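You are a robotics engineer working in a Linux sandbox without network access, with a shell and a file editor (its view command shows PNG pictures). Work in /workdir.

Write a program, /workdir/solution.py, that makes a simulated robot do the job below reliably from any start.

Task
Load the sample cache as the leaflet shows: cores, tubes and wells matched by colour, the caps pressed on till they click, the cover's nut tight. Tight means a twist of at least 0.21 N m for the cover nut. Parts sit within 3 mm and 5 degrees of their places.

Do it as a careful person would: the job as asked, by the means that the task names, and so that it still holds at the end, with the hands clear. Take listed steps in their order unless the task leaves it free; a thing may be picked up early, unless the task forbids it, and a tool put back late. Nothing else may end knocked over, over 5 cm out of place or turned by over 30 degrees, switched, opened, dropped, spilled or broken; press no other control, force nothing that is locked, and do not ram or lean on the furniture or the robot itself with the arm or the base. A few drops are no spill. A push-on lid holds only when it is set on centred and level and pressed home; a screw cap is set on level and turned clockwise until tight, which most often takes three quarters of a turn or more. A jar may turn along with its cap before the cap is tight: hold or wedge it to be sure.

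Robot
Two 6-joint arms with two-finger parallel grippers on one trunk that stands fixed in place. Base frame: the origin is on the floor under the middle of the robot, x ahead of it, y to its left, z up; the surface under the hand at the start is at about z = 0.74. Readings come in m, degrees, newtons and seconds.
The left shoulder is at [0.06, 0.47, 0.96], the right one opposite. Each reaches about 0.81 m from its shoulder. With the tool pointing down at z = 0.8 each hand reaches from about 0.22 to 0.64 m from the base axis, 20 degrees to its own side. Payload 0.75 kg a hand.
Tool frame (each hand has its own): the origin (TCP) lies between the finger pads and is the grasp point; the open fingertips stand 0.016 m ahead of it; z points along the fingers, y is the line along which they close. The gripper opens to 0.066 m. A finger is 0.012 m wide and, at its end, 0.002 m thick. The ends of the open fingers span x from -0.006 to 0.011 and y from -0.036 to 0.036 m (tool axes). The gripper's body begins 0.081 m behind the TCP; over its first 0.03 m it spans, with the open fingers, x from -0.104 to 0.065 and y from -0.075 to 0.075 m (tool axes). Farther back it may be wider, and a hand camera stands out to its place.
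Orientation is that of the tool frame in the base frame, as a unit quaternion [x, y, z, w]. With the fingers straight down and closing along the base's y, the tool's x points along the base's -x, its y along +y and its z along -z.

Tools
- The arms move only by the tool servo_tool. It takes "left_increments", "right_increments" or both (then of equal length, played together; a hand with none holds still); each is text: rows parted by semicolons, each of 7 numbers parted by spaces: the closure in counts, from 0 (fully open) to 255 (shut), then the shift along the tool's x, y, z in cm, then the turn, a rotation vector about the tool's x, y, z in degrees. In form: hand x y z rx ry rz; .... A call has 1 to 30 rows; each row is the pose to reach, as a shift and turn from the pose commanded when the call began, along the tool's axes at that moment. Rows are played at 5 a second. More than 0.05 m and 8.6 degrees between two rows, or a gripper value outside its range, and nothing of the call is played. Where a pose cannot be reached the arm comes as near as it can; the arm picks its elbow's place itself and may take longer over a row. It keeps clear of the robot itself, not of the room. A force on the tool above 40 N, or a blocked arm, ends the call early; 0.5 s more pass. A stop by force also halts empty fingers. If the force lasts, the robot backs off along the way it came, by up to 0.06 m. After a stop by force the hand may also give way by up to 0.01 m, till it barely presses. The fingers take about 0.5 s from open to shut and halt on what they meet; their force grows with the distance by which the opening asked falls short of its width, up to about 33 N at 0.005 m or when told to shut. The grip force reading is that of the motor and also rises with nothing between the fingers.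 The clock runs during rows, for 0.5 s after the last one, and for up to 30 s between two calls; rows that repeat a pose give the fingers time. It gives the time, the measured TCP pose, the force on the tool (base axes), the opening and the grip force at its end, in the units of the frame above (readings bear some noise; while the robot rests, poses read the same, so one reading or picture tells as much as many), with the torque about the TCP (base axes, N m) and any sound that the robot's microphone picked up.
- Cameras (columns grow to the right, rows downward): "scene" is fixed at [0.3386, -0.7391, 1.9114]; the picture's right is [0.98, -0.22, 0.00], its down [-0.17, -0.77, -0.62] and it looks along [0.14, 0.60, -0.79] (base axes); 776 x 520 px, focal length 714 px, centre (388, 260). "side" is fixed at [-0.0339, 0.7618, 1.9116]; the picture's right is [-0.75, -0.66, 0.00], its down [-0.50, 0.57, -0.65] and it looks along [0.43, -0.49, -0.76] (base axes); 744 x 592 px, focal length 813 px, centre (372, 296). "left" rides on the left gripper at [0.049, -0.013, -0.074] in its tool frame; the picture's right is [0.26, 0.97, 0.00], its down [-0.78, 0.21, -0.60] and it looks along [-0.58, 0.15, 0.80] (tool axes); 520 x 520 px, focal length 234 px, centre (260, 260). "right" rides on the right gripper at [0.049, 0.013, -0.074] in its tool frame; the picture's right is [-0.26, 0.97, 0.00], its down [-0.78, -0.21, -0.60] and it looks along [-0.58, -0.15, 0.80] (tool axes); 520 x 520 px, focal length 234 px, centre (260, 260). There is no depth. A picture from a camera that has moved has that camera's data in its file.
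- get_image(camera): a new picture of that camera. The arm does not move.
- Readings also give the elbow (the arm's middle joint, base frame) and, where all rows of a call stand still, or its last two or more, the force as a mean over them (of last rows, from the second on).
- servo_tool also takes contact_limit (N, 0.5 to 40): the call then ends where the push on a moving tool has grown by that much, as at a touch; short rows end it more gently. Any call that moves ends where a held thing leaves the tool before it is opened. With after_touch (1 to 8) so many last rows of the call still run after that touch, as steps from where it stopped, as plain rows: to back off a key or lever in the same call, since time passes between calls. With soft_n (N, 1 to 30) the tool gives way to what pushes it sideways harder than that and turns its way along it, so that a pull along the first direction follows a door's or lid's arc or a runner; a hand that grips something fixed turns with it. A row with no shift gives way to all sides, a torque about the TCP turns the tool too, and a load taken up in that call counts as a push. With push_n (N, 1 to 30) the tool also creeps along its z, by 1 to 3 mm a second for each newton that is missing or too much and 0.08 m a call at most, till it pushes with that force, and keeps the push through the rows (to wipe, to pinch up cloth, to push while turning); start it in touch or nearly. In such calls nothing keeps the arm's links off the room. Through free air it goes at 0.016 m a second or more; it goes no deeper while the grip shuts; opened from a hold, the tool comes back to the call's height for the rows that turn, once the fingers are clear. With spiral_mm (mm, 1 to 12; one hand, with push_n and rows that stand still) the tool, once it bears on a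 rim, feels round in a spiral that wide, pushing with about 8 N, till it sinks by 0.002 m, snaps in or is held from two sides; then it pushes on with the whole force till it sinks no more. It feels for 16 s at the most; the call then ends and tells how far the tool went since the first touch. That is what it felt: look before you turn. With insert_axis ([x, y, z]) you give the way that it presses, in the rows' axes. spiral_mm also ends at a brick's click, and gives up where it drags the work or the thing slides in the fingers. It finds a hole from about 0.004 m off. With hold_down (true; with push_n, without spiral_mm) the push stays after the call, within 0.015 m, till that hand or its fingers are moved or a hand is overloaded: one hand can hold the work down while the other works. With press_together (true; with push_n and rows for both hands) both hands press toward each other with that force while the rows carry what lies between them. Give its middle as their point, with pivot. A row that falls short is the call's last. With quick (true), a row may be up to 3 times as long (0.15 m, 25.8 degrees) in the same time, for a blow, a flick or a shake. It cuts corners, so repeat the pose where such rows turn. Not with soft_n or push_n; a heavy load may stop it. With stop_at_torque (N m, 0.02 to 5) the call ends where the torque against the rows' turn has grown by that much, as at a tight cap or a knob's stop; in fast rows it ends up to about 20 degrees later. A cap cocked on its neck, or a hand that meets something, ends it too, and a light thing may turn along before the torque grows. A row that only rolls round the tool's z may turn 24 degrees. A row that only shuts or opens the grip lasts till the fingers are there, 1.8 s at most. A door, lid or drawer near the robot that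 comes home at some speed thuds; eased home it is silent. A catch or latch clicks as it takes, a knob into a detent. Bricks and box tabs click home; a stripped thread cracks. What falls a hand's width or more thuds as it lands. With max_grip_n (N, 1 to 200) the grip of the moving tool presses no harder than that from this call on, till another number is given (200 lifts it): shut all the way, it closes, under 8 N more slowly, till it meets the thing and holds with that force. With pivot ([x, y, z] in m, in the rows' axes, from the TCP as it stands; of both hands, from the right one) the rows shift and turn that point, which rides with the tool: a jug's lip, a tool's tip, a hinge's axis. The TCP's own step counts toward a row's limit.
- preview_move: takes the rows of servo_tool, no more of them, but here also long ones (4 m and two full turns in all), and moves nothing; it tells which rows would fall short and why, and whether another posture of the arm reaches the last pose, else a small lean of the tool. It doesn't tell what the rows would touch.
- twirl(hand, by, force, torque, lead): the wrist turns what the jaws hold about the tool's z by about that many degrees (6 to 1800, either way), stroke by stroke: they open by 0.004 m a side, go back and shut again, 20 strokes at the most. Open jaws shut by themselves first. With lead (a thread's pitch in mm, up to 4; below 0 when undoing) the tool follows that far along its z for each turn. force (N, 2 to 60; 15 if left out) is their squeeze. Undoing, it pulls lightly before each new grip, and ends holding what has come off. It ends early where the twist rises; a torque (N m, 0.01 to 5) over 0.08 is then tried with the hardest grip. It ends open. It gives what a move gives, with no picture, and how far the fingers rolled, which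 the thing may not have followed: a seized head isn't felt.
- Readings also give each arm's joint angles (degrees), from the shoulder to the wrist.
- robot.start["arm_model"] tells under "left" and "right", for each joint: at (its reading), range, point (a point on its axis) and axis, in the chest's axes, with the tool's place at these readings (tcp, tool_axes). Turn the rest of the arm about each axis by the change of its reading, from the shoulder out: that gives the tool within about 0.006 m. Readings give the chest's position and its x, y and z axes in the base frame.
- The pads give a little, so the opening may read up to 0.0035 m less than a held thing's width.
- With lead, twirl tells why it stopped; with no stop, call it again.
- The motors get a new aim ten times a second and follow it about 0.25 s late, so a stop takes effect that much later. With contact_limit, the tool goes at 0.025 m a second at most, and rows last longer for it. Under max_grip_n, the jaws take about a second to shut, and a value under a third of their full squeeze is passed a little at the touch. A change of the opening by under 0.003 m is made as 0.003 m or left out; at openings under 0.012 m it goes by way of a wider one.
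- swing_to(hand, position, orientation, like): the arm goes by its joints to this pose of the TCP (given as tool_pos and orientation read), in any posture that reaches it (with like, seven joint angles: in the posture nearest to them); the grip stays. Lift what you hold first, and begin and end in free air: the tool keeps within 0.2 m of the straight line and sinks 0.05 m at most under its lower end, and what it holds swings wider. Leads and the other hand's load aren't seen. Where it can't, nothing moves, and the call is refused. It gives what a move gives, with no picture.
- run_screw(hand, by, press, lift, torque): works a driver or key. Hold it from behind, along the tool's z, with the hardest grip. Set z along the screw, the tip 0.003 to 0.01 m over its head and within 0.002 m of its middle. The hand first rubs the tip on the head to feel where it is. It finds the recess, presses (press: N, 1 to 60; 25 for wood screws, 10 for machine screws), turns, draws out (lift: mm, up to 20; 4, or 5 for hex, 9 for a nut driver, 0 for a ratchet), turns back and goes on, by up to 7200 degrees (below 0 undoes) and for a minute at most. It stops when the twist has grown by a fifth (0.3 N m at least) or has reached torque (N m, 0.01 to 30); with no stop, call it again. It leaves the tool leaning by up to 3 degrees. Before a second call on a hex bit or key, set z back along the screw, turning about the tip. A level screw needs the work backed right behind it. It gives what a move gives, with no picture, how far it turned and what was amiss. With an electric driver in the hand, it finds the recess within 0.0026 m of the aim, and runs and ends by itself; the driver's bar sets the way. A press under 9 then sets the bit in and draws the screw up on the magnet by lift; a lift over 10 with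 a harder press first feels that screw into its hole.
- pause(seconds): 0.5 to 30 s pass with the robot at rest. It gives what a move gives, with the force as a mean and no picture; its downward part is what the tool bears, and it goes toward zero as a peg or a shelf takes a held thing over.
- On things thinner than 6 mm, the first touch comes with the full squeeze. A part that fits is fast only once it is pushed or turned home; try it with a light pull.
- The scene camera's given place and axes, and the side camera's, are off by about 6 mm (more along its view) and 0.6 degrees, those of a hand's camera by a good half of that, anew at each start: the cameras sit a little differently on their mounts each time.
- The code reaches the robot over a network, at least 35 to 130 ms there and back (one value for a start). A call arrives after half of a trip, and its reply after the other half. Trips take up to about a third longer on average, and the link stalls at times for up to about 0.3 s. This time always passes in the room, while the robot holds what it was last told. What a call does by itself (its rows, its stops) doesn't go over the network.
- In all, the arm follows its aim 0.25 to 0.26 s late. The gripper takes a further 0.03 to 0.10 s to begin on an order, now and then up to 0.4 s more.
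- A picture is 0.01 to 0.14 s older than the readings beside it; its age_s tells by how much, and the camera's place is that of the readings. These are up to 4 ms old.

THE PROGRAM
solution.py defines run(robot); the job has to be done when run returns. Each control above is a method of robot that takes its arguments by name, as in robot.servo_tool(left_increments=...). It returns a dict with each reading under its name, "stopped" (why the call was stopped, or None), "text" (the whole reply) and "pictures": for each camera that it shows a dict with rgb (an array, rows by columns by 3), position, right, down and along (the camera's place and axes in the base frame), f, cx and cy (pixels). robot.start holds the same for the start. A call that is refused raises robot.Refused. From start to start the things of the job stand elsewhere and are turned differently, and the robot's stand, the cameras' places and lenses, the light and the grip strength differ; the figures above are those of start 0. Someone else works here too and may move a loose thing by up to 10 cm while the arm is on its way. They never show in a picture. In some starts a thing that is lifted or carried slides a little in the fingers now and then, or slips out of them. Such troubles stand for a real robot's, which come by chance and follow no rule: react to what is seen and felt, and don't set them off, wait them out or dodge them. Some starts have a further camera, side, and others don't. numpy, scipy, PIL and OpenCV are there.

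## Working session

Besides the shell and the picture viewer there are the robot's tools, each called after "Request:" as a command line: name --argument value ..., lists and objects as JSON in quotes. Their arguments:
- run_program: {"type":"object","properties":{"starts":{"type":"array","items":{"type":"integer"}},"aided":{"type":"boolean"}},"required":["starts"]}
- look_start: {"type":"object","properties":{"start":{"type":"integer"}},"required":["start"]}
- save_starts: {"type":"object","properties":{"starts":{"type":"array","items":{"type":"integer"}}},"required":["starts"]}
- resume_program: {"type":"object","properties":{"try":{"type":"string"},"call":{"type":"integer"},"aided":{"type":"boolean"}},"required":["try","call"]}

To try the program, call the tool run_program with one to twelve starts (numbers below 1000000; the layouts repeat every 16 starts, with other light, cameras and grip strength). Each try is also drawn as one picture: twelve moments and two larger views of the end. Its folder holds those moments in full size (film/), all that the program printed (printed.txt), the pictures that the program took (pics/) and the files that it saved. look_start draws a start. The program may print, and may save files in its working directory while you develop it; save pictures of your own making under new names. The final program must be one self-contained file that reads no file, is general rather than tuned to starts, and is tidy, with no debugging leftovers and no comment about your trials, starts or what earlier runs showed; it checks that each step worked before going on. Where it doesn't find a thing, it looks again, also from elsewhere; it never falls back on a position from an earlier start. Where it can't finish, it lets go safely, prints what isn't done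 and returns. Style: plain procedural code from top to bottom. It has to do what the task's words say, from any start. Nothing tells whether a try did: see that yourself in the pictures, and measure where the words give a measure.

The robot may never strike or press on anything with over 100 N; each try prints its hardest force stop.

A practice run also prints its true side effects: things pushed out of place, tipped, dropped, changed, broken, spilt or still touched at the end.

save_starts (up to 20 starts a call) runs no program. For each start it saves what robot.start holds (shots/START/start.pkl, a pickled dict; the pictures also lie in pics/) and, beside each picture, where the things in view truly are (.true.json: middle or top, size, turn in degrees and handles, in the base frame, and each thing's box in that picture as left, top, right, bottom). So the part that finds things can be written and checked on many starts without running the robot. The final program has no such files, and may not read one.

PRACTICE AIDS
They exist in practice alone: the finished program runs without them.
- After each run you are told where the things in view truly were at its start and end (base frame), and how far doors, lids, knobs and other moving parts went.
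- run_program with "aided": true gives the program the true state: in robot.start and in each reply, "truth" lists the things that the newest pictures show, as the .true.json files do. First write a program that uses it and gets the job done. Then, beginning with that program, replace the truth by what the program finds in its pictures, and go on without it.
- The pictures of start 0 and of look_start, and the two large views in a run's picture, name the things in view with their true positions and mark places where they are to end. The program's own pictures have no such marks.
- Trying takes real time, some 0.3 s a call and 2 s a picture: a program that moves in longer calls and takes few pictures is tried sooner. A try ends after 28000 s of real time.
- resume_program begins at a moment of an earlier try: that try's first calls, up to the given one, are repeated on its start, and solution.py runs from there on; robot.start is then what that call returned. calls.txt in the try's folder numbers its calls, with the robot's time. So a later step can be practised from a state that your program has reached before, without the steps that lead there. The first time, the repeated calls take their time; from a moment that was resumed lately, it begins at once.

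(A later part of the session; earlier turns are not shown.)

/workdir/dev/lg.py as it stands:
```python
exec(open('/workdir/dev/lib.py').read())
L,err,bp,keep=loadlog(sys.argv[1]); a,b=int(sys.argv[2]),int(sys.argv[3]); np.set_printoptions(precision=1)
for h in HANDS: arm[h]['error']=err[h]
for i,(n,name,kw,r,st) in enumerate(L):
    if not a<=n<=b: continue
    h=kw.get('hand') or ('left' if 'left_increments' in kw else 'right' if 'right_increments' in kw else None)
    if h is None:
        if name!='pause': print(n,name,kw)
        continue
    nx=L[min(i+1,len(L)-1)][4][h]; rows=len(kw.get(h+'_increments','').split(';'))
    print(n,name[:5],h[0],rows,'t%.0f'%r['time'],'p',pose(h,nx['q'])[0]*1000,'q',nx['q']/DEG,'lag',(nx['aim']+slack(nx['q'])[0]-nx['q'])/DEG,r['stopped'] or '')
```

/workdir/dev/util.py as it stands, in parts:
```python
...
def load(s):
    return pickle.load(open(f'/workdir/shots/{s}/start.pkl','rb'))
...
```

```bash
cd /workdir; cut -c1-230 runs/013_start2/out.txt
```

```text
stock rtube:1.59/0.4 gtube:1.50/2.2 btube:1.47/0.4 rcore:1.63/0.4 gcore:1.59/0.6 bcore:1.65/0.8 cap:1.78/2.0 cap:1.71/0.8 cap:1.63/1.1 spacer:1.74/2.3 cover:1.47/2.8 nut:1.39/1.8 call 63
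stock rtube:1.62/0.8 gtube:1.56/2.2 btube:1.41/1.1 rcore:1.60/1.5 gcore:1.58/1.1 bcore:1.66/1.2 cap:1.75/0.4 cap:1.75/0.9 cap:1.68/0.5 spacer:1.73/0.9 cover:1.64/1.4 nut:1.62/0.4 call 190
== tube red room call 190
  plan left [-19.01  44.66  68.8   -1.72  59.08  -3.62] lean 10 score 5.9
  refit 0.66 [(0.68, 0.77, array([-1.15,  0.24,  0.89]), array([0.02, 0.  , 1.  ])), (0.71, 0.79, array([-0.07,  0.41,  0.03]), array([0.01, 0.  , 1.  ]))]
    off [ 1.1  -1.53  1.12]
    off [ 0.61  1.19 -0.85]
    off [0.72 1.28 0.12]
  shut 0.0186
== tube red left call 224
  base True 2 [-0.29 -0.21  0.01]
  held 0 0.69 177 0.65 0.65 [-2.18  0.03  0.71] [-0.02 -1.36  0.01]
   truth [ 0.5 -0.8  0.1] tilt 1 z [0.785, 0.855] base [0.288, 0.001] 73.0
    off [-1.2   1.28  1.03]
    off [-1.    0.78  0.53]
    off [0.3  0.57 0.13]
   in [ 0.5   0.12 -1.88] [4.3, -6.9, -1.2]
   end [-0.26 -0.6  -0.38] [-0.5, 0.3, -0.7]
  seated? 0.81 67 [-0.02 -0.02 -0.6 ] [0.54, 0.45, 0.62, 0.53, 0.59, 0.56]
   truth [-0.  -0.9 -0.2] tilt 0 z [0.748, 0.818] base [0.288, 0.001] 73.0
== tube red base call 241
== tube black room call 241
  plan left [-13.98  54.23  51.81  -1.84  66.43  -2.32] lean 10 score 5.9
  refit 0.61 [(0.65, 0.74, array([-0.71, -0.26,  0.84]), array([0.01, 0.01, 1.  ])), (0.64, 0.71, array([ 1.45,  0.75, -1.  ]), array([-0.,  0.,  1.]))]
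    off [-1.4   0.86 -0.75]
    off [ 0.48 -0.07  0.12]
  shut 0.0183
== tube black left call 255
  base True 2 [ 0.23 -0.05 -0.04]
  held 0 0.65 168 0.62 0.62 [-1.18  0.94  0.19] [-1.15 -0.79  0.19]
   truth [-0.3 -0.2 -0.3] tilt 1 z [0.784, 0.854] base [0.288, 0.001] 73.0
    off [-0.46  0.95 -1.14]
    off [-0.45  1.15 -1.06]
    off [ 0.94 -0.45  0.59]
   in [-0.36  1.06 -0.32] [-2.0, 4.0, -1.3]
   end [ 0.27 -0.48  0.44] [0.4, -1.6, 0.2]
  seated? 0.77 74 [ 0.2  -0.24 -0.28] [0.62, 0.49, 0.51, 0.44, 0.47, 0.46]
   truth [ 0.5 -1.1 -0.2] tilt 0 z [0.748, 0.818] base [0.288, 0.001] 73.0
== tube black base call 271
== tube green room call 271
  plan left [-19.71  62.6   45.17  -5.59  56.29 -23.4 ] lean 110 score 2.7
  refit 0.86 [(0.6, 0.74, array([-0.94,  0.88,  0.61]), array([ 1.  , -0.02, -0.06])), (0.15, 0.19, array([22.2 , -0.  , -5.96]), array([0., 0., 1.]))]
    off [ 0.23 -0.86 -0.68]
    off [ 0.12 -1.24 -0.86]
    off [-0.48 -0.37 -1.54]
  shut 0.0189
== tube green left call 287
  put down [394.29 182.07 749.6 ] [-0.97  0.23 -0.  ] [-38.02  43.1   86.16 -10.18  71.17 155.6 ]
  held 0 0.67 150 0.63 0.63 [-1.2  -0.28  4.13] [-0.18 -0.81 -0.52]
== tube green room call 296
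  plan left [-60.08  32.43 134.3  -58.25 -39.55  10.23] lean 40 score 3.6
  refit 0.78 [(0.62, 0.82, array([ 0.31, -2.43, -3.11]), array([-0.97,  0.24, -0.02])), (0.66, 0.87, array([ 0.17, -2.28, -3.01]), array([-0.97,  0.23, -0.02]))]
    off [-0.92  0.4   0.38]
    off [-0.62  0.42  0.59]
  shut 0.0189
== tube green left call 311
  base True 2 [-0.13 -0.31  0.29]
  held 0 0.71 195 0.72 0.72 [-1.42  1.23  0.01] [-0.51  0.37 -0.3 ]
   truth [ 0.2 -1.8  1.6] tilt 1 z [0.787, 0.857] base [0.288, 0.001] 73.0
    off [ 0.13 -0.35  0.87]
   in [-0.68  1.67 -1.69] [-0.4, 1.5, -1.1]
   end [-0.44  1.16 -0.04] [1.0, -0.6, 0.0]
  seated? 0.87 45 [-0.15 -0.02 -0.38] [0.5, 0.33, 0.39, 0.41, 0.5, 0.37]
   truth [ 0.6 -1.1 -0.2] tilt 0 z [0.748, 0.818] base [0.288, 0.001] 73.0
== tube green base call 326
== core red room call 326
  plan left [-27.38  41.54  76.16  -1.31  59.42  -4.18] lean 5 score 5.4
  refit 0.73 [(0.81, 0.75, array([ 0.69, -0.31, -0.77]), array([0., 0., 1.])), (0.81, 0.75, array([ 0.9 , -0.3 , -1.19]), array([ 0., -0.,  1.]))]
    off [ 0.58 -0.26  1.24]
  shut 0.0108
== core red left call 339
  > 343 servo_tool ['right hand out of reach, approached as far as the arm can: row 5 (row 5: the arm would meet the other arm; short by 0.007 m and 3.0 degrees)']
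  ! 344 servo_tool stopped in row 6 (right hand): the force on the tool passed its limit at 40 N (the readings are from after the stop); the commanded pose is now the measured one
  base True 2 [-0.2   0.56 -0.21]
  held 0 0.95 96 0.86 0.86 [-0.36  0.32 -1.62] [-0.31  0.23  0.03]
   truth [ 0.5 -0.3 -0.4] tilt 3 z [0.85, 0.909] base [0.288, 0.001] 73.0
    off [ -1.59 -13.97  24.3 ]
    off [ -4.6  -13.78  24.74]
    off [ -4.8  -13.68  24.92]
   in [  0.19 -22.51  32.51] [2.4, -6.8, 9.1]
   BLOCKED
== core red left call 351
  base True 2 [ 0.08 -0.25 -0.02]
  held 0 0.91 75 0.81 0.81 [ 0.47 -0.35 -0.52] [ 0.25  0.08 -0.02]
   truth [ 0.5 -0.2 -1.2] tilt 0 z [0.831, 0.889] base [0.288, 0.001] 73.0
    off [0.75 0.27 0.46]
   in [ 0.34  1.27 -0.66] [2.5, -7.7, 0.8]
   end [-1.32  0.75 -2.76] [-0.4, 0.4, -2.2]
  seated? 0.89 20 [-0.06  0.01 -0.79] [0.6, 0.22, 0.25, 0.29, 0.29, 0.22]
  seated? 0.73 22 [-0.05  0.01 -0.72] [0.5, 0.24, 0.14, 0.14, 0.11, 0.14]
   truth [-0.   0.1  0. ] tilt 0 z [0.77, 0.828] base [0.288, 0.001] 73.0
== core red base call 368
== core black room call 368
  plan left [-22.04  37.3   84.21  -1.01  55.8   -4.12] lean 5 score 5.4
  refit 0.81 [(0.81, 0.75, array([ 0.13, -0.18, -1.35]), array([ 0., -0.,  1.])), (0.83, 0.76, array([ 0.46, -0.14, -2.17]), array([ 0., -0.,  1.]))]
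    off [ 0.14 -1.05  0.02]
    off [-1.25  0.1  -0.73]
    off [ 0.14 -0.15 -0.36]
  shut 0.0108
== core black left call 384
  base True 2 [-0.25 -0.04  0.07]
  held 0 0.86 73 0.76 0.76 [-0.09  0.16 -1.9 ] [-0.37 -0.75  0.03]
   truth [ 0.3 -0.6 -1. ] tilt 1 z [0.831, 0.889] base [0.288, 0.001] 73.0
    off [-0.21  0.63 -0.4 ]
   in [-1.31  2.7  -2.48] [-1.4, -0.1, -1.0]
   end [-0.15  0.29  1.09] [0.1, 0.9, -0.4]
  seated? 0.95 20 [ 0.02 -0.07 -0.29] [0.63, 0.34, 0.35, 0.4, 0.41, 0.4]
  seated? 0.81 24 [ 0.03 -0.06  0.09] [0.57, 0.36, 0.39, 0.4, 0.4, 0.44]
   truth [ 0.5 -0.   0. ] tilt 0 z [0.77, 0.828] base [0.288, 0.001] 73.0
== core black base call 401
== core green room call 401
  plan left [-15.73  34.15  90.36  -2.01  52.8    3.69] lean 5 score 5.3
  refit 0.82 [(0.81, 0.75, array([-0.41,  0.16, -0.67]), array([0.01, 0.  , 1.  ])), (0.81, 0.75, array([-0.25,  0.2 , -0.85]), array([0., 0., 1.]))]
    off [-0.75  0.46  0.16]
  shut 0.0105
== core green left call 414
  base True 2 [-0.37  0.04 -0.06]
  held 0 0.89 75 0.79 0.79 [-0.42 -0.25 -1.38] [ 0.47  0.3  -0.05]
   truth [ 0.2 -0.6  0.5] tilt 0 z [0.833, 0.891] base [0.288, 0.001] 73.0
    off [ 1.    0.95 -0.46]
    off [ 0.41  1.17 -0.3 ]
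    off [ 1.38  0.14 -0.33]
   in [ 0.34  0.08 -0.28] [-0.2, 2.1, -1.2]
   end [-0.45  1.03 -0.98] [-2.4, 2.9, 0.0]
  seated? 0.94 22 [ 0.01 -0.2   0.15] [0.65, 0.29, 0.24, 0.27, 0.27, 0.29]
   truth [ 0.5 -1.   0. ] tilt 0 z [0.77, 0.828] base [0.288, 0.001] 73.0
== core green base call 430
== cap None room call 430
  plan right [41.01 40.44 89.43 -3.88 40.43 -0.35] lean 10 score 5.9
  refit 0.78 [(0.88, 0.96, array([ 0.06, -0.5 ,  0.23]), array([-0.,  0.,  1.])), (0.88, 0.96, array([ 0.08, -0.46,  0.18]), array([-0.,  0.,  1.]))]
    off [-1.53 -0.82 -0.31]
    off [-0.66 -0.18  0.41]
  shut 0.0219
== cap None right call 445
  base True 2 [0.27 0.05 0.05]
  held 0 0.79 77 0.81 0.81 [-0.86  0.14  0.52] [ 0.1  -0.33 -0.02]
   truth [-0.3 -0.7  1. ] tilt 0 z [0.832, 0.856] base [0.288, 0.001] 73.0
    off [-0.69 -0.42  0.79]
   in [-0.21 -1.29  0.83] [-1.2, -2.1, -1.0]
   press 8 [-1.22 -1.4   1.64] [-1.4, -2.5, 9.8]
   press 15 [-0.35 -0.75  0.96] [0.8, 1.9, 19.9]
  > 457 servo_tool ['heard: snap']
   press 20 [-0.53 -0.95 -0.44] [2.1, 4.9, 24.2]
  seated? 0.94 36 [ 0.05 -0.15  0.31] [0.74, 0.76, 0.29, 0.24, 0.37, 0.12]
   truth [-0.  -0.9  0.8] tilt 0 z [0.808, 0.832] base [0.288, 0.001] 73.0
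== cap None base call 462
== cap None room call 462
  plan right [41.43 47.75 72.79 -2.64 49.84 -8.4 ] lean 10 score 5.8
  refit 0.78 [(0.93, 1.0, array([ 0.42,  0.19, -0.58]), array([-0.01, -0.  ,  1.  ])), (0.93, 1.01, array([ 0.42,  0.23, -0.62]), array([-0.01, -0.  ,  1.  ]))]
    off [-0.66 -0.28 -0.59]
  shut 0.0219
== cap None right call 476
  base True 2 [0.14 0.13 0.02]
  held 0 0.59 59 0.61 0.61 [-0.63  0.07 -0.58] [-0.06 -0.17  0.01]
   truth [-0.3 -0.5  0.7] tilt 0 z [0.832, 0.856] base [0.288, 0.001] 73.0
    off [ 0.53 -1.28 -1.08]
    off [ 0.76 -0.91 -0.69]
    off [ 0.06 -0.39 -0.35]
   in [-1.32  0.14 -0.26] [-0.6, -0.4, -1.4]
   press 8 [-0.58 -1.48  1.18] [-1.5, -3.3, 10.4]
   press 15 [ 0.32 -0.24  0.9 ] [0.0, -3.1, 20.7]
  > 491 servo_tool ['heard: snap']
   press 20 [-0.01 -0.59 -0.38] [1.2, 1.8, 24.7]
  seated? 0.82 36 [0.1  0.01 0.56] [0.64, 0.64, 0.26, 0.24, 0.32, 0.19]
   truth [ 0.5 -1.   0.8] tilt 0 z [0.808, 0.832] base [0.288, 0.001] 73.0
== cap None base call 496
== cap None room call 496
  plan right [ 60.05  47.04  91.23 -84.92  33.44 129.33] lean 45 score -1.0
  refit 0.74 [(0.84, 0.82, array([-0.08,  0.55,  0.26]), array([-1.  , -0.04, -0.03])), (0.85, 0.83, array([-0.05,  0.51,  0.27]), array([-1.  , -0.04, -0.04]))]
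    off [-0.68 -1.23 -0.77]
    off [0.37 0.53 1.48]
    off [ 0.19 -0.1  -0.72]
  shut 0.0228
== cap None right call 511
  put down [ 360. -190.  740.] [0. 0. 1.] [ 49.02  62.52  56.17 -12.44 106.01 -11.05]
  held 0 0.84 71 0.84 0.84 [-1.72 -0.22  2.72] [-0.16 -0.56 -0.19]
== cap None room call 520
  plan right [ 39.29  31.51 107.32  11.24  42.02 -98.15] lean 10 score 5.6
  refit 0.72 [(0.84, 0.92, array([-1.61, -3.67, -1.56]), array([ 0.01, -0.  ,  1.  ])), (0.86, 0.94, array([-1.54, -3.67, -1.55]), array([ 0., -0.,  1.]))]
    off [-2.87 -0.17 -0.72]
    off [-0.56 -0.41 -0.12]
  shut 0.0219
== cap None right call 535
  base True 2 [ 0.08  0.08 -0.05]
  held 0 0.79 70 0.8 0.8 [-0.26  0.06 -0.45] [ 0.27 -0.2  -0.05]
   truth [-0.2 -0.5  0.6] tilt 1 z [0.832, 0.856] base [0.288, 0.001] 73.0
    off [-0.58  0.47 -0.62]
   in [0.22 0.26 0.33] [0.1, -1.8, -0.2]
   press 8 [-0.16 -1.77  1.17] [-0.4, -2.7, 10.6]
   press 15 [ 0.15 -1.23  0.99] [-0.5, -0.5, 19.0]
  > 548 servo_tool ['heard: snap']
   press 20 [ 0.07 -0.93 -0.01] [0.1, 2.6, 24.3]
  seated? 0.99 38 [ 0.01 -0.05  0.71] [0.79, 0.78, 0.4, 0.24, 0.38, 0.04]
   truth [-0.5 -1.1  0.8] tilt 0 z [0.808, 0.832] base [0.288, 0.001] 73.0
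== cap None base call 553
== spacer None room call 553
  plan right [39.82 62.73 38.75 -2.38 53.83 -3.31] lean 25 score 5.2
  refit 0.88 [(0.97, 0.89, array([0.19, 0.15, 0.58]), array([-0.01, -0.  ,  1.  ])), (0.97, 0.89, array([0.18, 0.16, 0.56]), array([-0.01, -0.  ,  1.  ]))]
    off [-0.17 -1.78  0.15]
    off [-0.58 -1.13 -0.9 ]
    off [ 0.15 -0.87 -0.6 ]
  shut 0.0141
== spacer None right call 565
  base True 2 [-0.19 -0.29  0.07]
  held 0 0.95 130 0.88 0.88 [ 0.31  0.88 -0.25] [-0.71 -0.36  0.33]
   truth [ 0.5 -0.1 -0.1] tilt 1 z [0.877, 0.938] base [0.288, 0.001] 73.0
    off [-0.55 -2.02 -0.61]
    off [-1.16 -1.5   1.17]
    off [-0.73 -0.78 -0.93]
   in [-0.95 -0.71 -1.13] [0.2, -0.9, -1.0]
   end [ 0.22 -0.37 -0.58] [-0.1, 0.6, -2.0]
  seated? 0.95 20 [-0.04  0.15 -0.15] [0.63, 0.52, 0.44, 0.5, 0.51, 0.37]
  seated? 0.98 34 [ 0.   -0.02 -0.71] [0.76, 0.46, 0.41, 0.39, 0.36, 0.33]
   truth [ 0.  -1.  -0.6] tilt 0 z [0.772, 0.833] base [0.288, 0.001] 73.0
== spacer None base call 585
== cover None room call 585
  plan right [29.79 63.68 42.04 -1.26 54.51 -7.06] lean 20 score 5.8
  refit 0.81 [(0.79, 0.77, array([-0.45,  0.05,  0.39]), array([-0.01,  0.  ,  1.  ])), (0.87, 0.85, array([-0.27,  0.08,  0.54]), array([-0.  ,  0.01,  1.  ]))]
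    off [-1.37 -0.38 -0.49]
    off [-1.05 -0.2  -0.27]
    off [0.18 0.54 3.12]
  shut 0.0243
== cover None right call 599
  base True 2 [ 0.14 -0.09 -0.01]
  held 0 0.8 252 0.77 0.77 [-0.31  0.24  0.86] [-0.32  0.01  0.12]
   truth [ 0.8 -0.3 -1.4] tilt 0 z [0.875, 0.893] base [0.288, 0.001] 73.0
    off [-0.17 -0.91 -0.01]
    off [-0.39 -0.72  0.06]
   in [-0.56 -0.79  0.59] [0.3, 1.5, -1.1]
   end [ 0.06 -0.13  1.03] [0.1, 1.3, 0.6]
  seated? 0.93 122 [ 0.17 -0.17  1.25] [0.86, 0.85, 0.24, 0.2, 0.17, 0.16]
   truth [ 1.  -1.  -0.4] tilt 0 z [0.833, 0.85] base [0.288, 0.001] 73.0
== cover None base call 614
== nut None room call 614
  plan right [33.61 48.32 71.6  -6.12 54.13 18.87] lean 5 score 5.5
  refit 0.71 [(0.74, 0.71, array([-1.07,  0.35,  1.82]), array([-0.01, -0.01,  1.  ])), (0.74, 0.7, array([-1.87,  0.39,  2.64]), array([ 0.01, -0.01,  1.  ]))]
    off [-0.6  -0.28 -0.63]
  shut 0.03
== nut None right call 628
  base True 2 [-0.02  0.1   0.04]
  held 0 0.67 118 0.62 0.62 [-1.57  0.18  1.77] [-0.18  0.49  0.01]
   truth [-0.2 -0.6 -0.4] tilt 2 z [0.875, 0.893] base [0.288, 0.001] 73.0
    off [0.29 0.26 1.39]
   in [-0.1   0.48 -0.39] [-1.0, -1.7, -0.8]
  seated? 0.75 47 [-0.19 -0.19 -1.32] [0.62, 0.28, 0.14, 0.1, 0.06, 0.02]
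   truth [ 0.   0.  -1.5] tilt 0 z [0.857, 0.873] base [0.288, 0.001] 73.0
== nut None base call 641
== tighten call 641
    off [-0.25  0.44  0.39]
  stroke 299 [-0.18, -0.03, 0.05] [-2.5, 4.1, -1.2] 0.0315 0.8575 [ 0.05 -0.16  0.43] truth [ 0.   0.  -2.5] tilt 0 z [0.856, 0.872] base [0.288, 0.001] 73.0
    off [-0.45  0.75 -0.97]
    off [ 0.36  0.56 -0.37]
  stroke 299 [-0.24, -0.08, 0.04] [-2.8, 4.0, -1.5] 0.0312 0.8564 [-0.35  0.26 -0.35] truth [ 0.   0.  -3.5] tilt 0 z [0.855, 0.871] base [0.288, 0.001] 73.0
    off [ 0.83 -1.26  0.22]
    off [ 0.43 -0.76  0.31]
  stroke 299 [0.02, 0.05, 0.06] [2.0, -3.0, -0.4] 0.03 0.8554 [ 0.65 -0.25  0.52] truth [ 0.   0.  -4.5] tilt 0 z [0.854, 0.87] base [0.288, 0.001] 73.0
    off [-0.55  0.57 -0.23]
  stroke 299 [-0.31, 0.0, 0.05] [-0.2, 0.4, 0.5] 0.0312 0.8543 [-0.65  0.37 -0.05] truth [ 0.   0.  -5.5] tilt 0 z [0.853, 0.869] base [0.288, 0.001] 73.0
    off [-0.07 -0.75  0.69]
  stroke 299 [0.16, 0.23, 0.04] [1.8, -4.5, -0.1] 0.0315 0.8533 [ 0.35 -0.43  0.41] truth [ 0.   0.  -6.5] tilt 0 z [0.852, 0.868] base [0.288, 0.001] 73.0
    off [-0.97  0.16  0.9 ]
    off [-0.16  0.27  0.1 ]
  stroke 299 [0.09, 0.14, 0.04] [2.3, -5.0, -0.2] 0.03 0.8523 [-0.15 -0.11  0.31] truth [ 0.   0.  -7.5] tilt 0 z [0.851, 0.867] base [0.288, 0.001] 73.0
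    off [0.65 0.38 0.25]
  stroke 300 [0.12, 0.11, 0.0] [3.9, -8.1, 0.4] 0.0303 0.8512 [ 0.34 -0.33  0.42] truth [ 0.   0.  -8.5] tilt 0 z [0.85, 0.866] base [0.288, 0.001] 73.0
    off [-0.14  0.8   0.75]
  ! 689 servo_tool stopped in row 9 (left hand): the torque grew by the amount asked; the commanded pose is now the measured one
  stroke 86 [0.06, 0.13, -0.26] [1.5, -1.8, 0.0] 0.0315 0.8509 [-0.97 -0.22  0.77] truth [ 0.   0.  -8.5] tilt 0 z [0.85, 0.866] base [0.286, 0.0] 70.0
    off [ 0.67  0.12 -3.36]
    off [ 0.67  0.32 -3.46]
    off [ 0.57  0.52 -2.96]
   twist -149.3 [-0.13, -0.31, 0.33] [-1.6, 0.1, 0.1] 0.0303 truth [ 0.   0.  -8.5] tilt 0 z [0.85, 0.866] base [0.286, 0.0] 70.0
   twist -145.9 [-0.18, -0.31, 0.36] [-2.0, 0.1, 0.1] 0.0303 truth [ 0.   0.  -8.5] tilt 0 z [0.85, 0.866] base [0.286, 0.0] 70.0
  stroke 4 [0.06, 0.13, -0.26] [1.5, -1.8, 0.0] 0.0303 0.8509 [-1.54  0.03 -3.26] truth [ 0.   0.  -8.5] tilt 0 z [0.85, 0.866] base [0.286, 0.0] 70.0
  down? [(0.58, np.float64(0.8)), (0.59, np.float64(0.9)), (0.32, np.float64(6.5)), (0.31, np.float64(8.8))]
RESULT True []
calls 704 real 1706
```

```bash
cd /workdir && cat > dev/sum.sh <<'E'
#!/bin/bash
# usage: sum.sh RUNPREFIX
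for d in /workdir/runs/$1*; do echo "#### $(basename $d)"; grep -E "^stock|  ! |  > |BLOCKED|LOST|NO PLAN|ASIDE|twist|down\?|RESULT|Error|^calls|NOTE" $d/out.txt | grep -v "heard: snap'\]" | grep -v "torque grew" | sed -e 's/np.float64//g' -e 's/truth \[[^]]*\] tilt//' | cut -c1-${2:-210}; grep "^== " $d/out.txt | awk '{printf "%s%s%s ", ($4=="room"?substr($3,1,1) $2 ":":""), ($4=="room"?"":substr($4,1,1)), ($4=="base"?"|":"")} END{print ""}'; done
E
chmod +x dev/sum.sh; dev/sum.sh 013; python3 dev/lg.py 013_start2 338 352
```

```text
#### 013_start0
stock rtube:1.64/0.6 gtube:1.65/0.7 btube:1.54/1.4 rcore:1.56/0.4 gcore:1.60/0.7 bcore:1.65/0.6 cap:1.53/0.8 cap:1.44/2.3 cap:1.37/0.8 spacer:1.62/1.1 cover:1.39/3.8 nut:1.17/4.1 call 63
stock rtube:1.64/1.0 gtube:1.64/0.9 btube:1.61/1.2 rcore:1.59/0.9 gcore:1.60/0.8 bcore:1.65/1.1 cap:1.77/1.5 cap:1.74/0.8 cap:1.63/1.6 spacer:1.64/0.7 cover:1.59/1.3 nut:1.40/0.8 call 191
stock rtube:base gtube:base btube:base rcore:base gcore:base bcore:base cap:base cap:base cap:base spacer:base cover:base nut:1.46/1.4 call 609
   twist -150.1 [0.21, -0.19, 0.32] [-0.9, 0.0, 0.9] 0.0314  0 z [0.85, 0.866] base [0.296, 0.002] -45.0
   twist -146.4 [-0.21, -0.32, 0.42] [-2.9, 5.4, 0.0] 0.0314  0 z [0.85, 0.866] base [0.296, 0.003] -45.0
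  down? [(0.64, (0.9)), (0.64, (0.9)), (0.3, (6.0)), (0.36, (8.8))]
RESULT True []
calls 705 real 1744
gtube: l b| rtube: l b| btube: l b| rcore: l b| bcore: l b| gcore: l b| Ncap: l b| Ncap: r b| Ncap: r b| Nspacer: l b| Ncover: r b| Nnut: N Nnut: r b| 6 
#### 013_start1
stock rtube:1.43/1.6 gtube:1.49/1.6 btube:1.50/0.7 rcore:1.56/1.3 gcore:1.14/1.7 bcore:1.41/3.3 cap:1.71/0.6 cap:1.63/3.8 cap:1.40/1.7 spacer:1.43/4.2 cover:1.43/2.4 nut:1.20/4.8 call 63
stock rtube:1.56/0.8 gtube:1.52/0.8 btube:1.51/1.0 rcore:1.62/0.4 gcore:1.58/0.3 bcore:1.68/0.9 cap:1.77/1.1 cap:1.74/0.3 cap:1.71/0.7 spacer:1.72/1.2 cover:1.66/1.5 nut:1.45/0.9 call 189
stock rtube:base gtube:base btube:base rcore:base gcore:base bcore:base cap:1.78/1.3 cap:1.70/0.6 cap:1.64/0.8 spacer:1.70/0.7 cover:1.67/1.3 nut:1.43/1.3 call 446
   BLOCKED
   BLOCKED
   twist -149.7 [-0.24, 0.11, 0.29] [3.2, 5.0, 1.2] 0.0315  0 z [0.85, 0.866] base [0.298, -0.001] 111.0
   twist -146.2 [-0.06, 0.13, 0.34] [0.8, -0.1, 1.3] 0.0315  0 z [0.85, 0.866] base [0.298, -0.001] 111.0
  down? [(0.6, (0.8)), (0.62, (0.8)), (0.2, (6.1)), (0.14, (8.2))]
RESULT True []
calls 719 real 1684
gtube: l b| rtube: l b| btube: l b| rcore: l b| bcore: l b| gcore: l b| Ncap: N Ncap: r b| Ncap: r r b| Ncap: r r b| Nspacer: r b| Ncover: r b| Nnut: r b| 6 
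#### 013_start2
stock rtube:1.59/0.4 gtube:1.50/2.2 btube:1.47/0.4 rcore:1.63/0.4 gcore:1.59/0.6 bcore:1.65/0.8 cap:1.78/2.0 cap:1.71/0.8 cap:1.63/1.1 spacer:1.74/2.3 cover:1.47/2.8 nut:1.39/1.8 call 63
stock rtube:1.62/0.8 gtube:1.56/2.2 btube:1.41/1.1 rcore:1.60/1.5 gcore:1.58/1.1 bcore:1.66/1.2 cap:1.75/0.4 cap:1.75/0.9 cap:1.68/0.5 spacer:1.73/0.9 cover:1.64/1.4 nut:1.62/0.4 call 190
  > 343 servo_tool ['right hand out of reach, approached as far as the arm can: row 5 (row 5: the arm would meet the other arm; short by 0.007 m and 3.0 degrees)']
  ! 344 servo_tool stopped in row 6 (right hand): the force on the tool passed its limit at 40 N (the readings are from after the stop); the commanded pose is now the measured one
   BLOCKED
   twist -149.3 [-0.13, -0.31, 0.33] [-1.6, 0.1, 0.1] 0.0303  0 z [0.85, 0.866] base [0.286, 0.0] 70.0
   twist -145.9 [-0.18, -0.31, 0.36] [-2.0, 0.1, 0.1] 0.0303  0 z [0.85, 0.866] base [0.286, 0.0] 70.0
  down? [(0.58, (0.8)), (0.59, (0.9)), (0.32, (6.5)), (0.31, (8.8))]
RESULT True []
calls 704 real 1706
rtube: l b| btube: l b| gtube: l gtube: l b| rcore: l l b| bcore: l b| gcore: l b| Ncap: r b| Ncap: r b| Ncap: r Ncap: r b| Nspacer: r b| Ncover: r b| Nnut: r b| 6 
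#### 013_start4
stock rtube:1.65/0.5 gtube:1.70/0.3 btube:1.51/0.5 rcore:1.66/0.7 gcore:1.57/1.0 bcore:1.64/0.2 cap:1.75/1.3 cap:1.67/0.6 cap:1.54/1.1 spacer:1.39/1.1 cover:1.49/2.3 nut:1.44/1.3 call 63
stock rtube:1.67/0.5 gtube:1.70/0.8 btube:1.57/0.8 rcore:1.67/0.9 gcore:1.58/0.9 bcore:1.64/0.8 cap:1.75/1.5 cap:1.73/1.9 cap:1.70/1.2 spacer:1.42/2.0 cover:1.66/1.7 nut:1.57/1.5 call 191
   twist -148.9 [-0.12, 0.01, 0.13] [-4.3, 5.7, -0.3] 0.0307  0 z [0.85, 0.866] base [0.308, 0.007] 178.0
   twist -145.2 [0.02, -0.1, 0.21] [-3.8, 2.6, 0.5] 0.0305  0 z [0.85, 0.866] base [0.308, 0.007] 178.0
   twist -141.6 [-0.12, -0.25, 0.29] [-3.8, 3.2, 0.0] 0.0302  0 z [0.85, 0.866] base [0.308, 0.007] 178.0
   twist -137.8 [-0.06, -0.22, 0.39] [-2.2, -0.9, -0.5] 0.03  0 z [0.85, 0.866] base [0.308, 0.007] 178.0
  down? [(0.62, (1.0)), (0.61, (1.0)), (0.23, (6.4)), (0.23, (7.5))]
RESULT True []
calls 625 real 1453
gtube: l b| btube: l b| rtube: l b| rcore: l b| bcore: l b| gcore: l b| Ncap: r b| Ncap: r b| Ncap: r b| Nspacer: r b| Ncover: r b| Nnut: r b| 5 
338 servo l 2 t465 p [524.2 224.7 806.3] q [-27.5  41.9  75.4  -1.1  60.1  -5.5] lag [-0.  -0.1  0.5  0.1 -0.5  0.1] 
339 servo l 6 t467 p [524.5 223.7 835.7] q [-27.5  39.4  73.9  -1.1  64.   -5.6] lag [ 0.1 -0.2  0.2 -0.  -0.   0.2] 
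340 servo l 14 t470 p [ 523.9  225.8 1040.3] q [-27.3  33.7  44.   -1.1  99.4  -5.7] lag [-0.2  0.7 -1.   0.   0.5  0.1] 
341 swing l 1 t472 p [ 289.7  -20.5 1038.8] q [-63.8  40.7  31.5  -2.1 105.1   2.2] lag [ 0.3  0.8 -0.3  0.1 -0.   0.1] 
342 servo l 12 t475 p [308.9 -42.4 926.7] q [-63.2  39.8  55.2  -1.9  77.    3.4] lag [-0.4  2.5  2.2  0.1  0.5 -0.9] 
343 servo r 30 t477 p [ 327.5 -124.1  869.8] q [ 43.   18.3 108.1  29.9  47.7 -69.4] lag [ 38.1 -16.5   6.6 -58.6   8.7 127.3] 
344 servo r 8 t479 p [ 295.6 -120.1  862.7] q [ 43.6  16.9 115.   42.3  45.  -69. ] lag [0. 0. 0. 0. 0. 0.] stopped in row 6 (right hand): the force on the tool passed its limit at 40 N (the readings are from after the stop); the commanded pose is now the measured one
345 get_image {'camera': 'right'}
346 get_image {'camera': 'left'}
347 servo l 9 t482 p [298.4 -45.2 903.5] q [-64.1  40.7  58.   -2.5  74.1   4.7] lag [ 0.7  1.7  1.3  0.3  1.2 -0.8] 
348 servo l 8 t485 p [295.4 -45.  903.9] q [-64.3  40.6  58.   -2.6  74.5   5.1] lag [ 0.9  1.8  1.3  0.3  0.8 -1.2] 
349 servo l 8 t487 p [295.2 -44.9 904.1] q [-64.3  40.7  57.8  -2.6  74.8   5.3] lag [ 0.9  1.7  1.5  0.3  0.5 -1.4] 
350 servo l 12 t490 p [298.  -49.  901.4] q [-64.2  40.8  58.3  -2.7  72.7   7.4] lag [ 0.9  2.2  1.8  0.2  1.2 -1. ] 
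351 servo l 7 t492 p [296.5 -55.1 933.5] q [-64.6  38.7  56.3  -2.8  74.2   8.1] lag [ 0.3  1.5  0.2  0.2  1.  -0.8] 
352 swing r 1 t494 p [ 289.5 -359.7 1000. ] q [ 27.7 -18.8 121.1  -3.8  78.    1. ] lag [-0.4 -0.4  0.4  0.   0.2 -0.1] 
```

```bash
cd /workdir && grep -A12 "^== nut None room" runs/013_start0/out.txt | cut -c1-200 | head -20; echo; sed -n '/== cap None room/,/== spacer/p' runs/013_start1/out.txt | cut -c1-200
```

```text
== nut None room call 537
  plan right [38.7  41.78 85.68  1.85 48.39  8.14] lean 5 score 5.6
  refit 0.18 [(0.06, 0.06, array([-1.85,  1.4 ,  0.17]), array([ 0.17, -0.  ,  0.98])), (0.12, 0.11, array([ 8.03, -0.36, 15.66]), array([ 0.1 , -0.02,  0.99]))]
== nut None None call 546
stock rtube:base gtube:base btube:base rcore:base gcore:base bcore:base cap:base cap:base cap:base spacer:base cover:base nut:1.46/1.4 call 609
== nut None room call 609
  plan right [ 46.51  43.1   82.95   7.8   49.57 -29.73] lean 10 score 5.8
  refit 0.83 [(0.65, 0.62, array([ 0.96,  1.38, -0.03]), array([-0.03, -0.01,  1.  ])), (0.66, 0.63, array([ 0.46,  1.82, -0.11]), array([-0.  , -0.04,  1.  ]))]
    off [-0.38 -0.68 -0.46]
  shut 0.0312
== nut None right call 622
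  base True 2 [-0.5   0.04 -0.07]
  held 0 0.66 126 0.61 0.61 [-0.69  0.05  0.3 ] [-0.41  0.55  0.07]
   truth [-1.   0.3 -0.7] tilt 1 z [0.876, 0.893] base [0.298, 0.003] -41.0
    off [-0.03 -1.19 -1.17]
    off [0.72 0.46 0.45]
   in [ 0.41  0.15 -0.06] [0.4, 1.5, -0.1]
  seated? 0.79 47 [ 0.02  0.18 -0.6 ] [0.65, 0.3, 0.21, 0.19, 0.14, 0.23]

== cap None room call 375
  plan right [40.16 49.3  69.24 -1.47 51.23  2.56] lean 10 score 5.7
  refit 0.01 [(0.02, 0.15, array([ 0.86, -0.69,  0.08]), array([-0.,  0.,  1.])), (0.1, 0.22, array([30.49, 29.34, 11.01]), array([-0.77, -0.63, -0.01]))]
== cap None None call 384
stock rtube:base gtube:base btube:base rcore:base gcore:base bcore:base cap:1.78/1.3 cap:1.70/0.6 cap:1.64/0.8 spacer:1.70/0.7 cover:1.67/1.3 nut:1.43/1.3 call 446
== cap None room call 446
  plan right [30.44 54.41 59.09  0.17 56.32 -5.33] lean 10 score 5.7
  refit 0.77 [(0.87, 0.95, array([ 0.47, -0.36, -0.2 ]), array([-0.01, -0.  ,  1.  ])), (0.88, 0.96, array([ 0.49, -0.36, -0.26]), array([-0.01, -0.  ,  1.  ]))]
    off [0.71 1.45 3.04]
    off [ 0.42  1.05 -1.66]
    off [-0.98  0.36 -2.86]
  shut 0.023
== cap None right call 461
  base True 2 [-0.16  1.19  0.08]
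  held 0 0.87 77 0.88 0.88 [-0.76 -0.23 -0.43] [ 0.94 -0.23 -0.16]
   truth [-0.7 -0.6  0.6] tilt 1 z [0.832, 0.857] base [0.299, -0.001] 110.0
    off [0.41 1.2  0.09]
    off [ 0.01  0.7  -0.41]
   in [-0.14  0.11 -0.52] [-0.1, 1.0, -1.4]
   press 8 [-0.99 -0.93  0.88] [0.6, 0.2, 11.0]
   press 15 [-0.86 -1.    0.48] [0.5, -0.4, 19.2]
  > 474 servo_tool ['heard: snap']
   press 20 [-0.15 -1.05 -0.41] [-1.5, -1.7, 21.5]
  seated? 0.97 32 [ 0.16 -0.56  0.13] [0.74, 0.41, 0.29, 0.17, 0.27, 0.06]
   truth [-1.  -0.7  0.8] tilt 0 z [0.808, 0.832] base [0.299, -0.001] 110.0
== cap None base call 479
== cap None room call 479
  plan right [35.76 39.62 88.96 -1.89 41.17  2.09] lean 10 score 5.9
  refit 0.77 [(0.89, 0.97, array([ 0.63,  0.5 , -0.19]), array([-0.01,  0.  ,  1.  ])), (0.88, 0.97, array([ 0.61,  0.52, -0.18]), array([-0.01, -0.  ,  1.  ]))]
    off [-0.86 -0.01  0.49]
  shut 0.0227
== cap None right call 492
  base True 2 [ 0.24 -0.16 -0.02]
  held 0 0.82 78 0.83 0.83 [-1.22 -0.16 -0.38] [ 0.02 -0.35 -0.  ]
   truth [-0.5 -0.9  0.2] tilt 0 z [0.834, 0.859] base [0.299, -0.001] 110.0
    off [-0.39 -1.07 -0.34]
    off [ 0.4  -1.68  0.05]
    off [ 0.61 -1.38  0.25]
   in [0.71 0.88 5.88] [-3.1, -6.0, 0.7]
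   BLOCKED
== cap None right call 505
  base True 2 [ 0.08 -0.06 -0.14]
  held 0 0.82 78 0.83 0.83 [-0.   -0.01  0.  ] [ 0.01 -0.22 -0.  ]
   truth [-1.2 -0.3  1. ] tilt 0 z [0.835, 0.859] base [0.299, -0.001] 110.0
    off [ 0.23  0.16 -0.21]
   in [ 0.08  0.19 -0.51] [2.9, 6.4, -1.3]
   press 8 [-0.23 -1.06  1.08] [0.9, 0.5, 10.8]
   press 15 [-0.09 -0.93  0.68] [1.3, 3.5, 18.6]
  > 517 servo_tool ['heard: snap']
   press 20 [ 0.09 -0.59 -0.42] [2.7, 5.5, 26.1]
  seated? 0.97 35 [ 0.08 -0.03  0.07] [0.76, 0.77, 0.25, 0.23, 0.31, 0.1]
   truth [-0.9 -0.5  0.8] tilt 0 z [0.808, 0.832] base [0.299, -0.001] 110.0
== cap None base call 522
== cap None room call 522
  plan right [38.84 62.31 44.03 -1.89 58.58  2.16] lean 15 score 5.8
  refit 0.77 [(0.87, 0.95, array([0.22, 0.06, 0.31]), array([-0.01,  0.  ,  1.  ])), (0.87, 0.95, array([0.19, 0.11, 0.32]), array([-0., -0.,  1.]))]
    off [-0.11  1.1   0.85]
    off [ 0.6  -0.1  -1.16]
  shut 0.0225
== cap None right call 536
  base True 2 [-0.01 -0.17 -0.02]
  held 0 0.91 80 0.92 0.92 [-0.85 -0.13  0.42] [-0.05 -0.59  0.01]
   truth [-0.9 -0.6  0.2] tilt 1 z [0.829, 0.854] base [0.299, -0.001] 110.0
    off [1.02 0.12 0.96]
    off [ 0.82 -0.38  0.76]
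    off [ 0.81 -1.18  0.96]
   in [1.16 1.96 5.91] [1.6, 2.8, 5.7]
   BLOCKED
== cap None right call 548
  base True 2 [-0.13  0.03  0.09]
  held 0 0.93 82 0.93 0.93 [-0.12 -0.03  0.17] [ 0.15 -0.19 -0.04]
   truth [-1.2 -0.4  1. ] tilt 1 z [0.831, 0.856] base [0.299, -0.001] 110.0
    off [ 1.01  0.04 -1.26]
    off [-0.09 -0.26 -1.26]
   in [ 0.78  1.43 -0.85] [1.0, 3.6, -0.4]
   press 8 [-0.04 -0.88  1.12] [1.3, 3.1, 9.5]
   press 15 [-0.03 -0.73  0.63] [2.3, 1.7, 18.7]
  > 561 servo_tool ['heard: snap']
   press 20 [ 0.1  -0.56 -0.57] [1.2, 3.9, 22.5]
  seated? 0.97 35 [ 0.09 -0.06  0.53] [0.76, 0.74, 0.42, 0.26, 0.33, 0.16]
   truth [-0.2 -0.8  0.8] tilt 0 z [0.808, 0.832] base [0.299, -0.001] 110.0
== cap None base call 566
== spacer None room call 566
```

```bash
cd /workdir && cat > dev/moves.py <<'E'
import pickle,sys,numpy as np
np.set_printoptions(precision=3,suppress=True)
for d in sys.argv[1:]:
    L=pickle.load(open(f'/workdir/runs/{d}/log.pkl','rb'))[0]; last={}; caps=[]
    for n,name,kw,r,st in L:
        tc=[np.array(r[h+'_tool_pos']) for h in ('left','right')] if 'left_tool_pos' in r else None
        if tc: T=tc; t=r['time']
        for x in r.get('truth') or []:
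            c=np.array(x['centre']); k=x['name']
            if 'shirt' in k: continue
            if k=='seal cap':
                if not any(np.linalg.norm(c-o)<.01 for o in caps):
                    if len(caps)>=3 and c[2]<.77 and min(np.linalg.norm(c-p) for p in T)>.05: print(d,n,round(t),k,'new',c,'hands',T)
                    caps.append(c)
                continue
            if k in last and np.linalg.norm(c-last[k][0])>.02 and min(np.linalg.norm(c-p) for p in T)>.07 and c[2]<.81: print(d,last[k][1],n,round(t),k,last[k][0],c,'hands',T)
            last[k]=c,n
E
python3 dev/moves.py 013_start0 013_start1 013_start2 013_start4 | cut -c1-200
```

```text
013_start0 540 541 761 cover nut [ 0.445 -0.151  0.748] [ 0.396 -0.086  0.748] hands [array([0.173, 0.075, 0.985]), array([ 0.427, -0.171,  0.805])]
013_start1 379 506 seal cap new [ 0.57  -0.171  0.76 ] hands [array([0.289, 0.361, 1.   ]), array([ 0.477, -0.122,  0.817])]
013_start2 89 90 127 cache base [ 0.302 -0.002  0.803] [ 0.304 -0.094  0.803] hands [array([0.23 , 0.022, 0.913]), array([ 0.296, -0.368,  1.003])]
```

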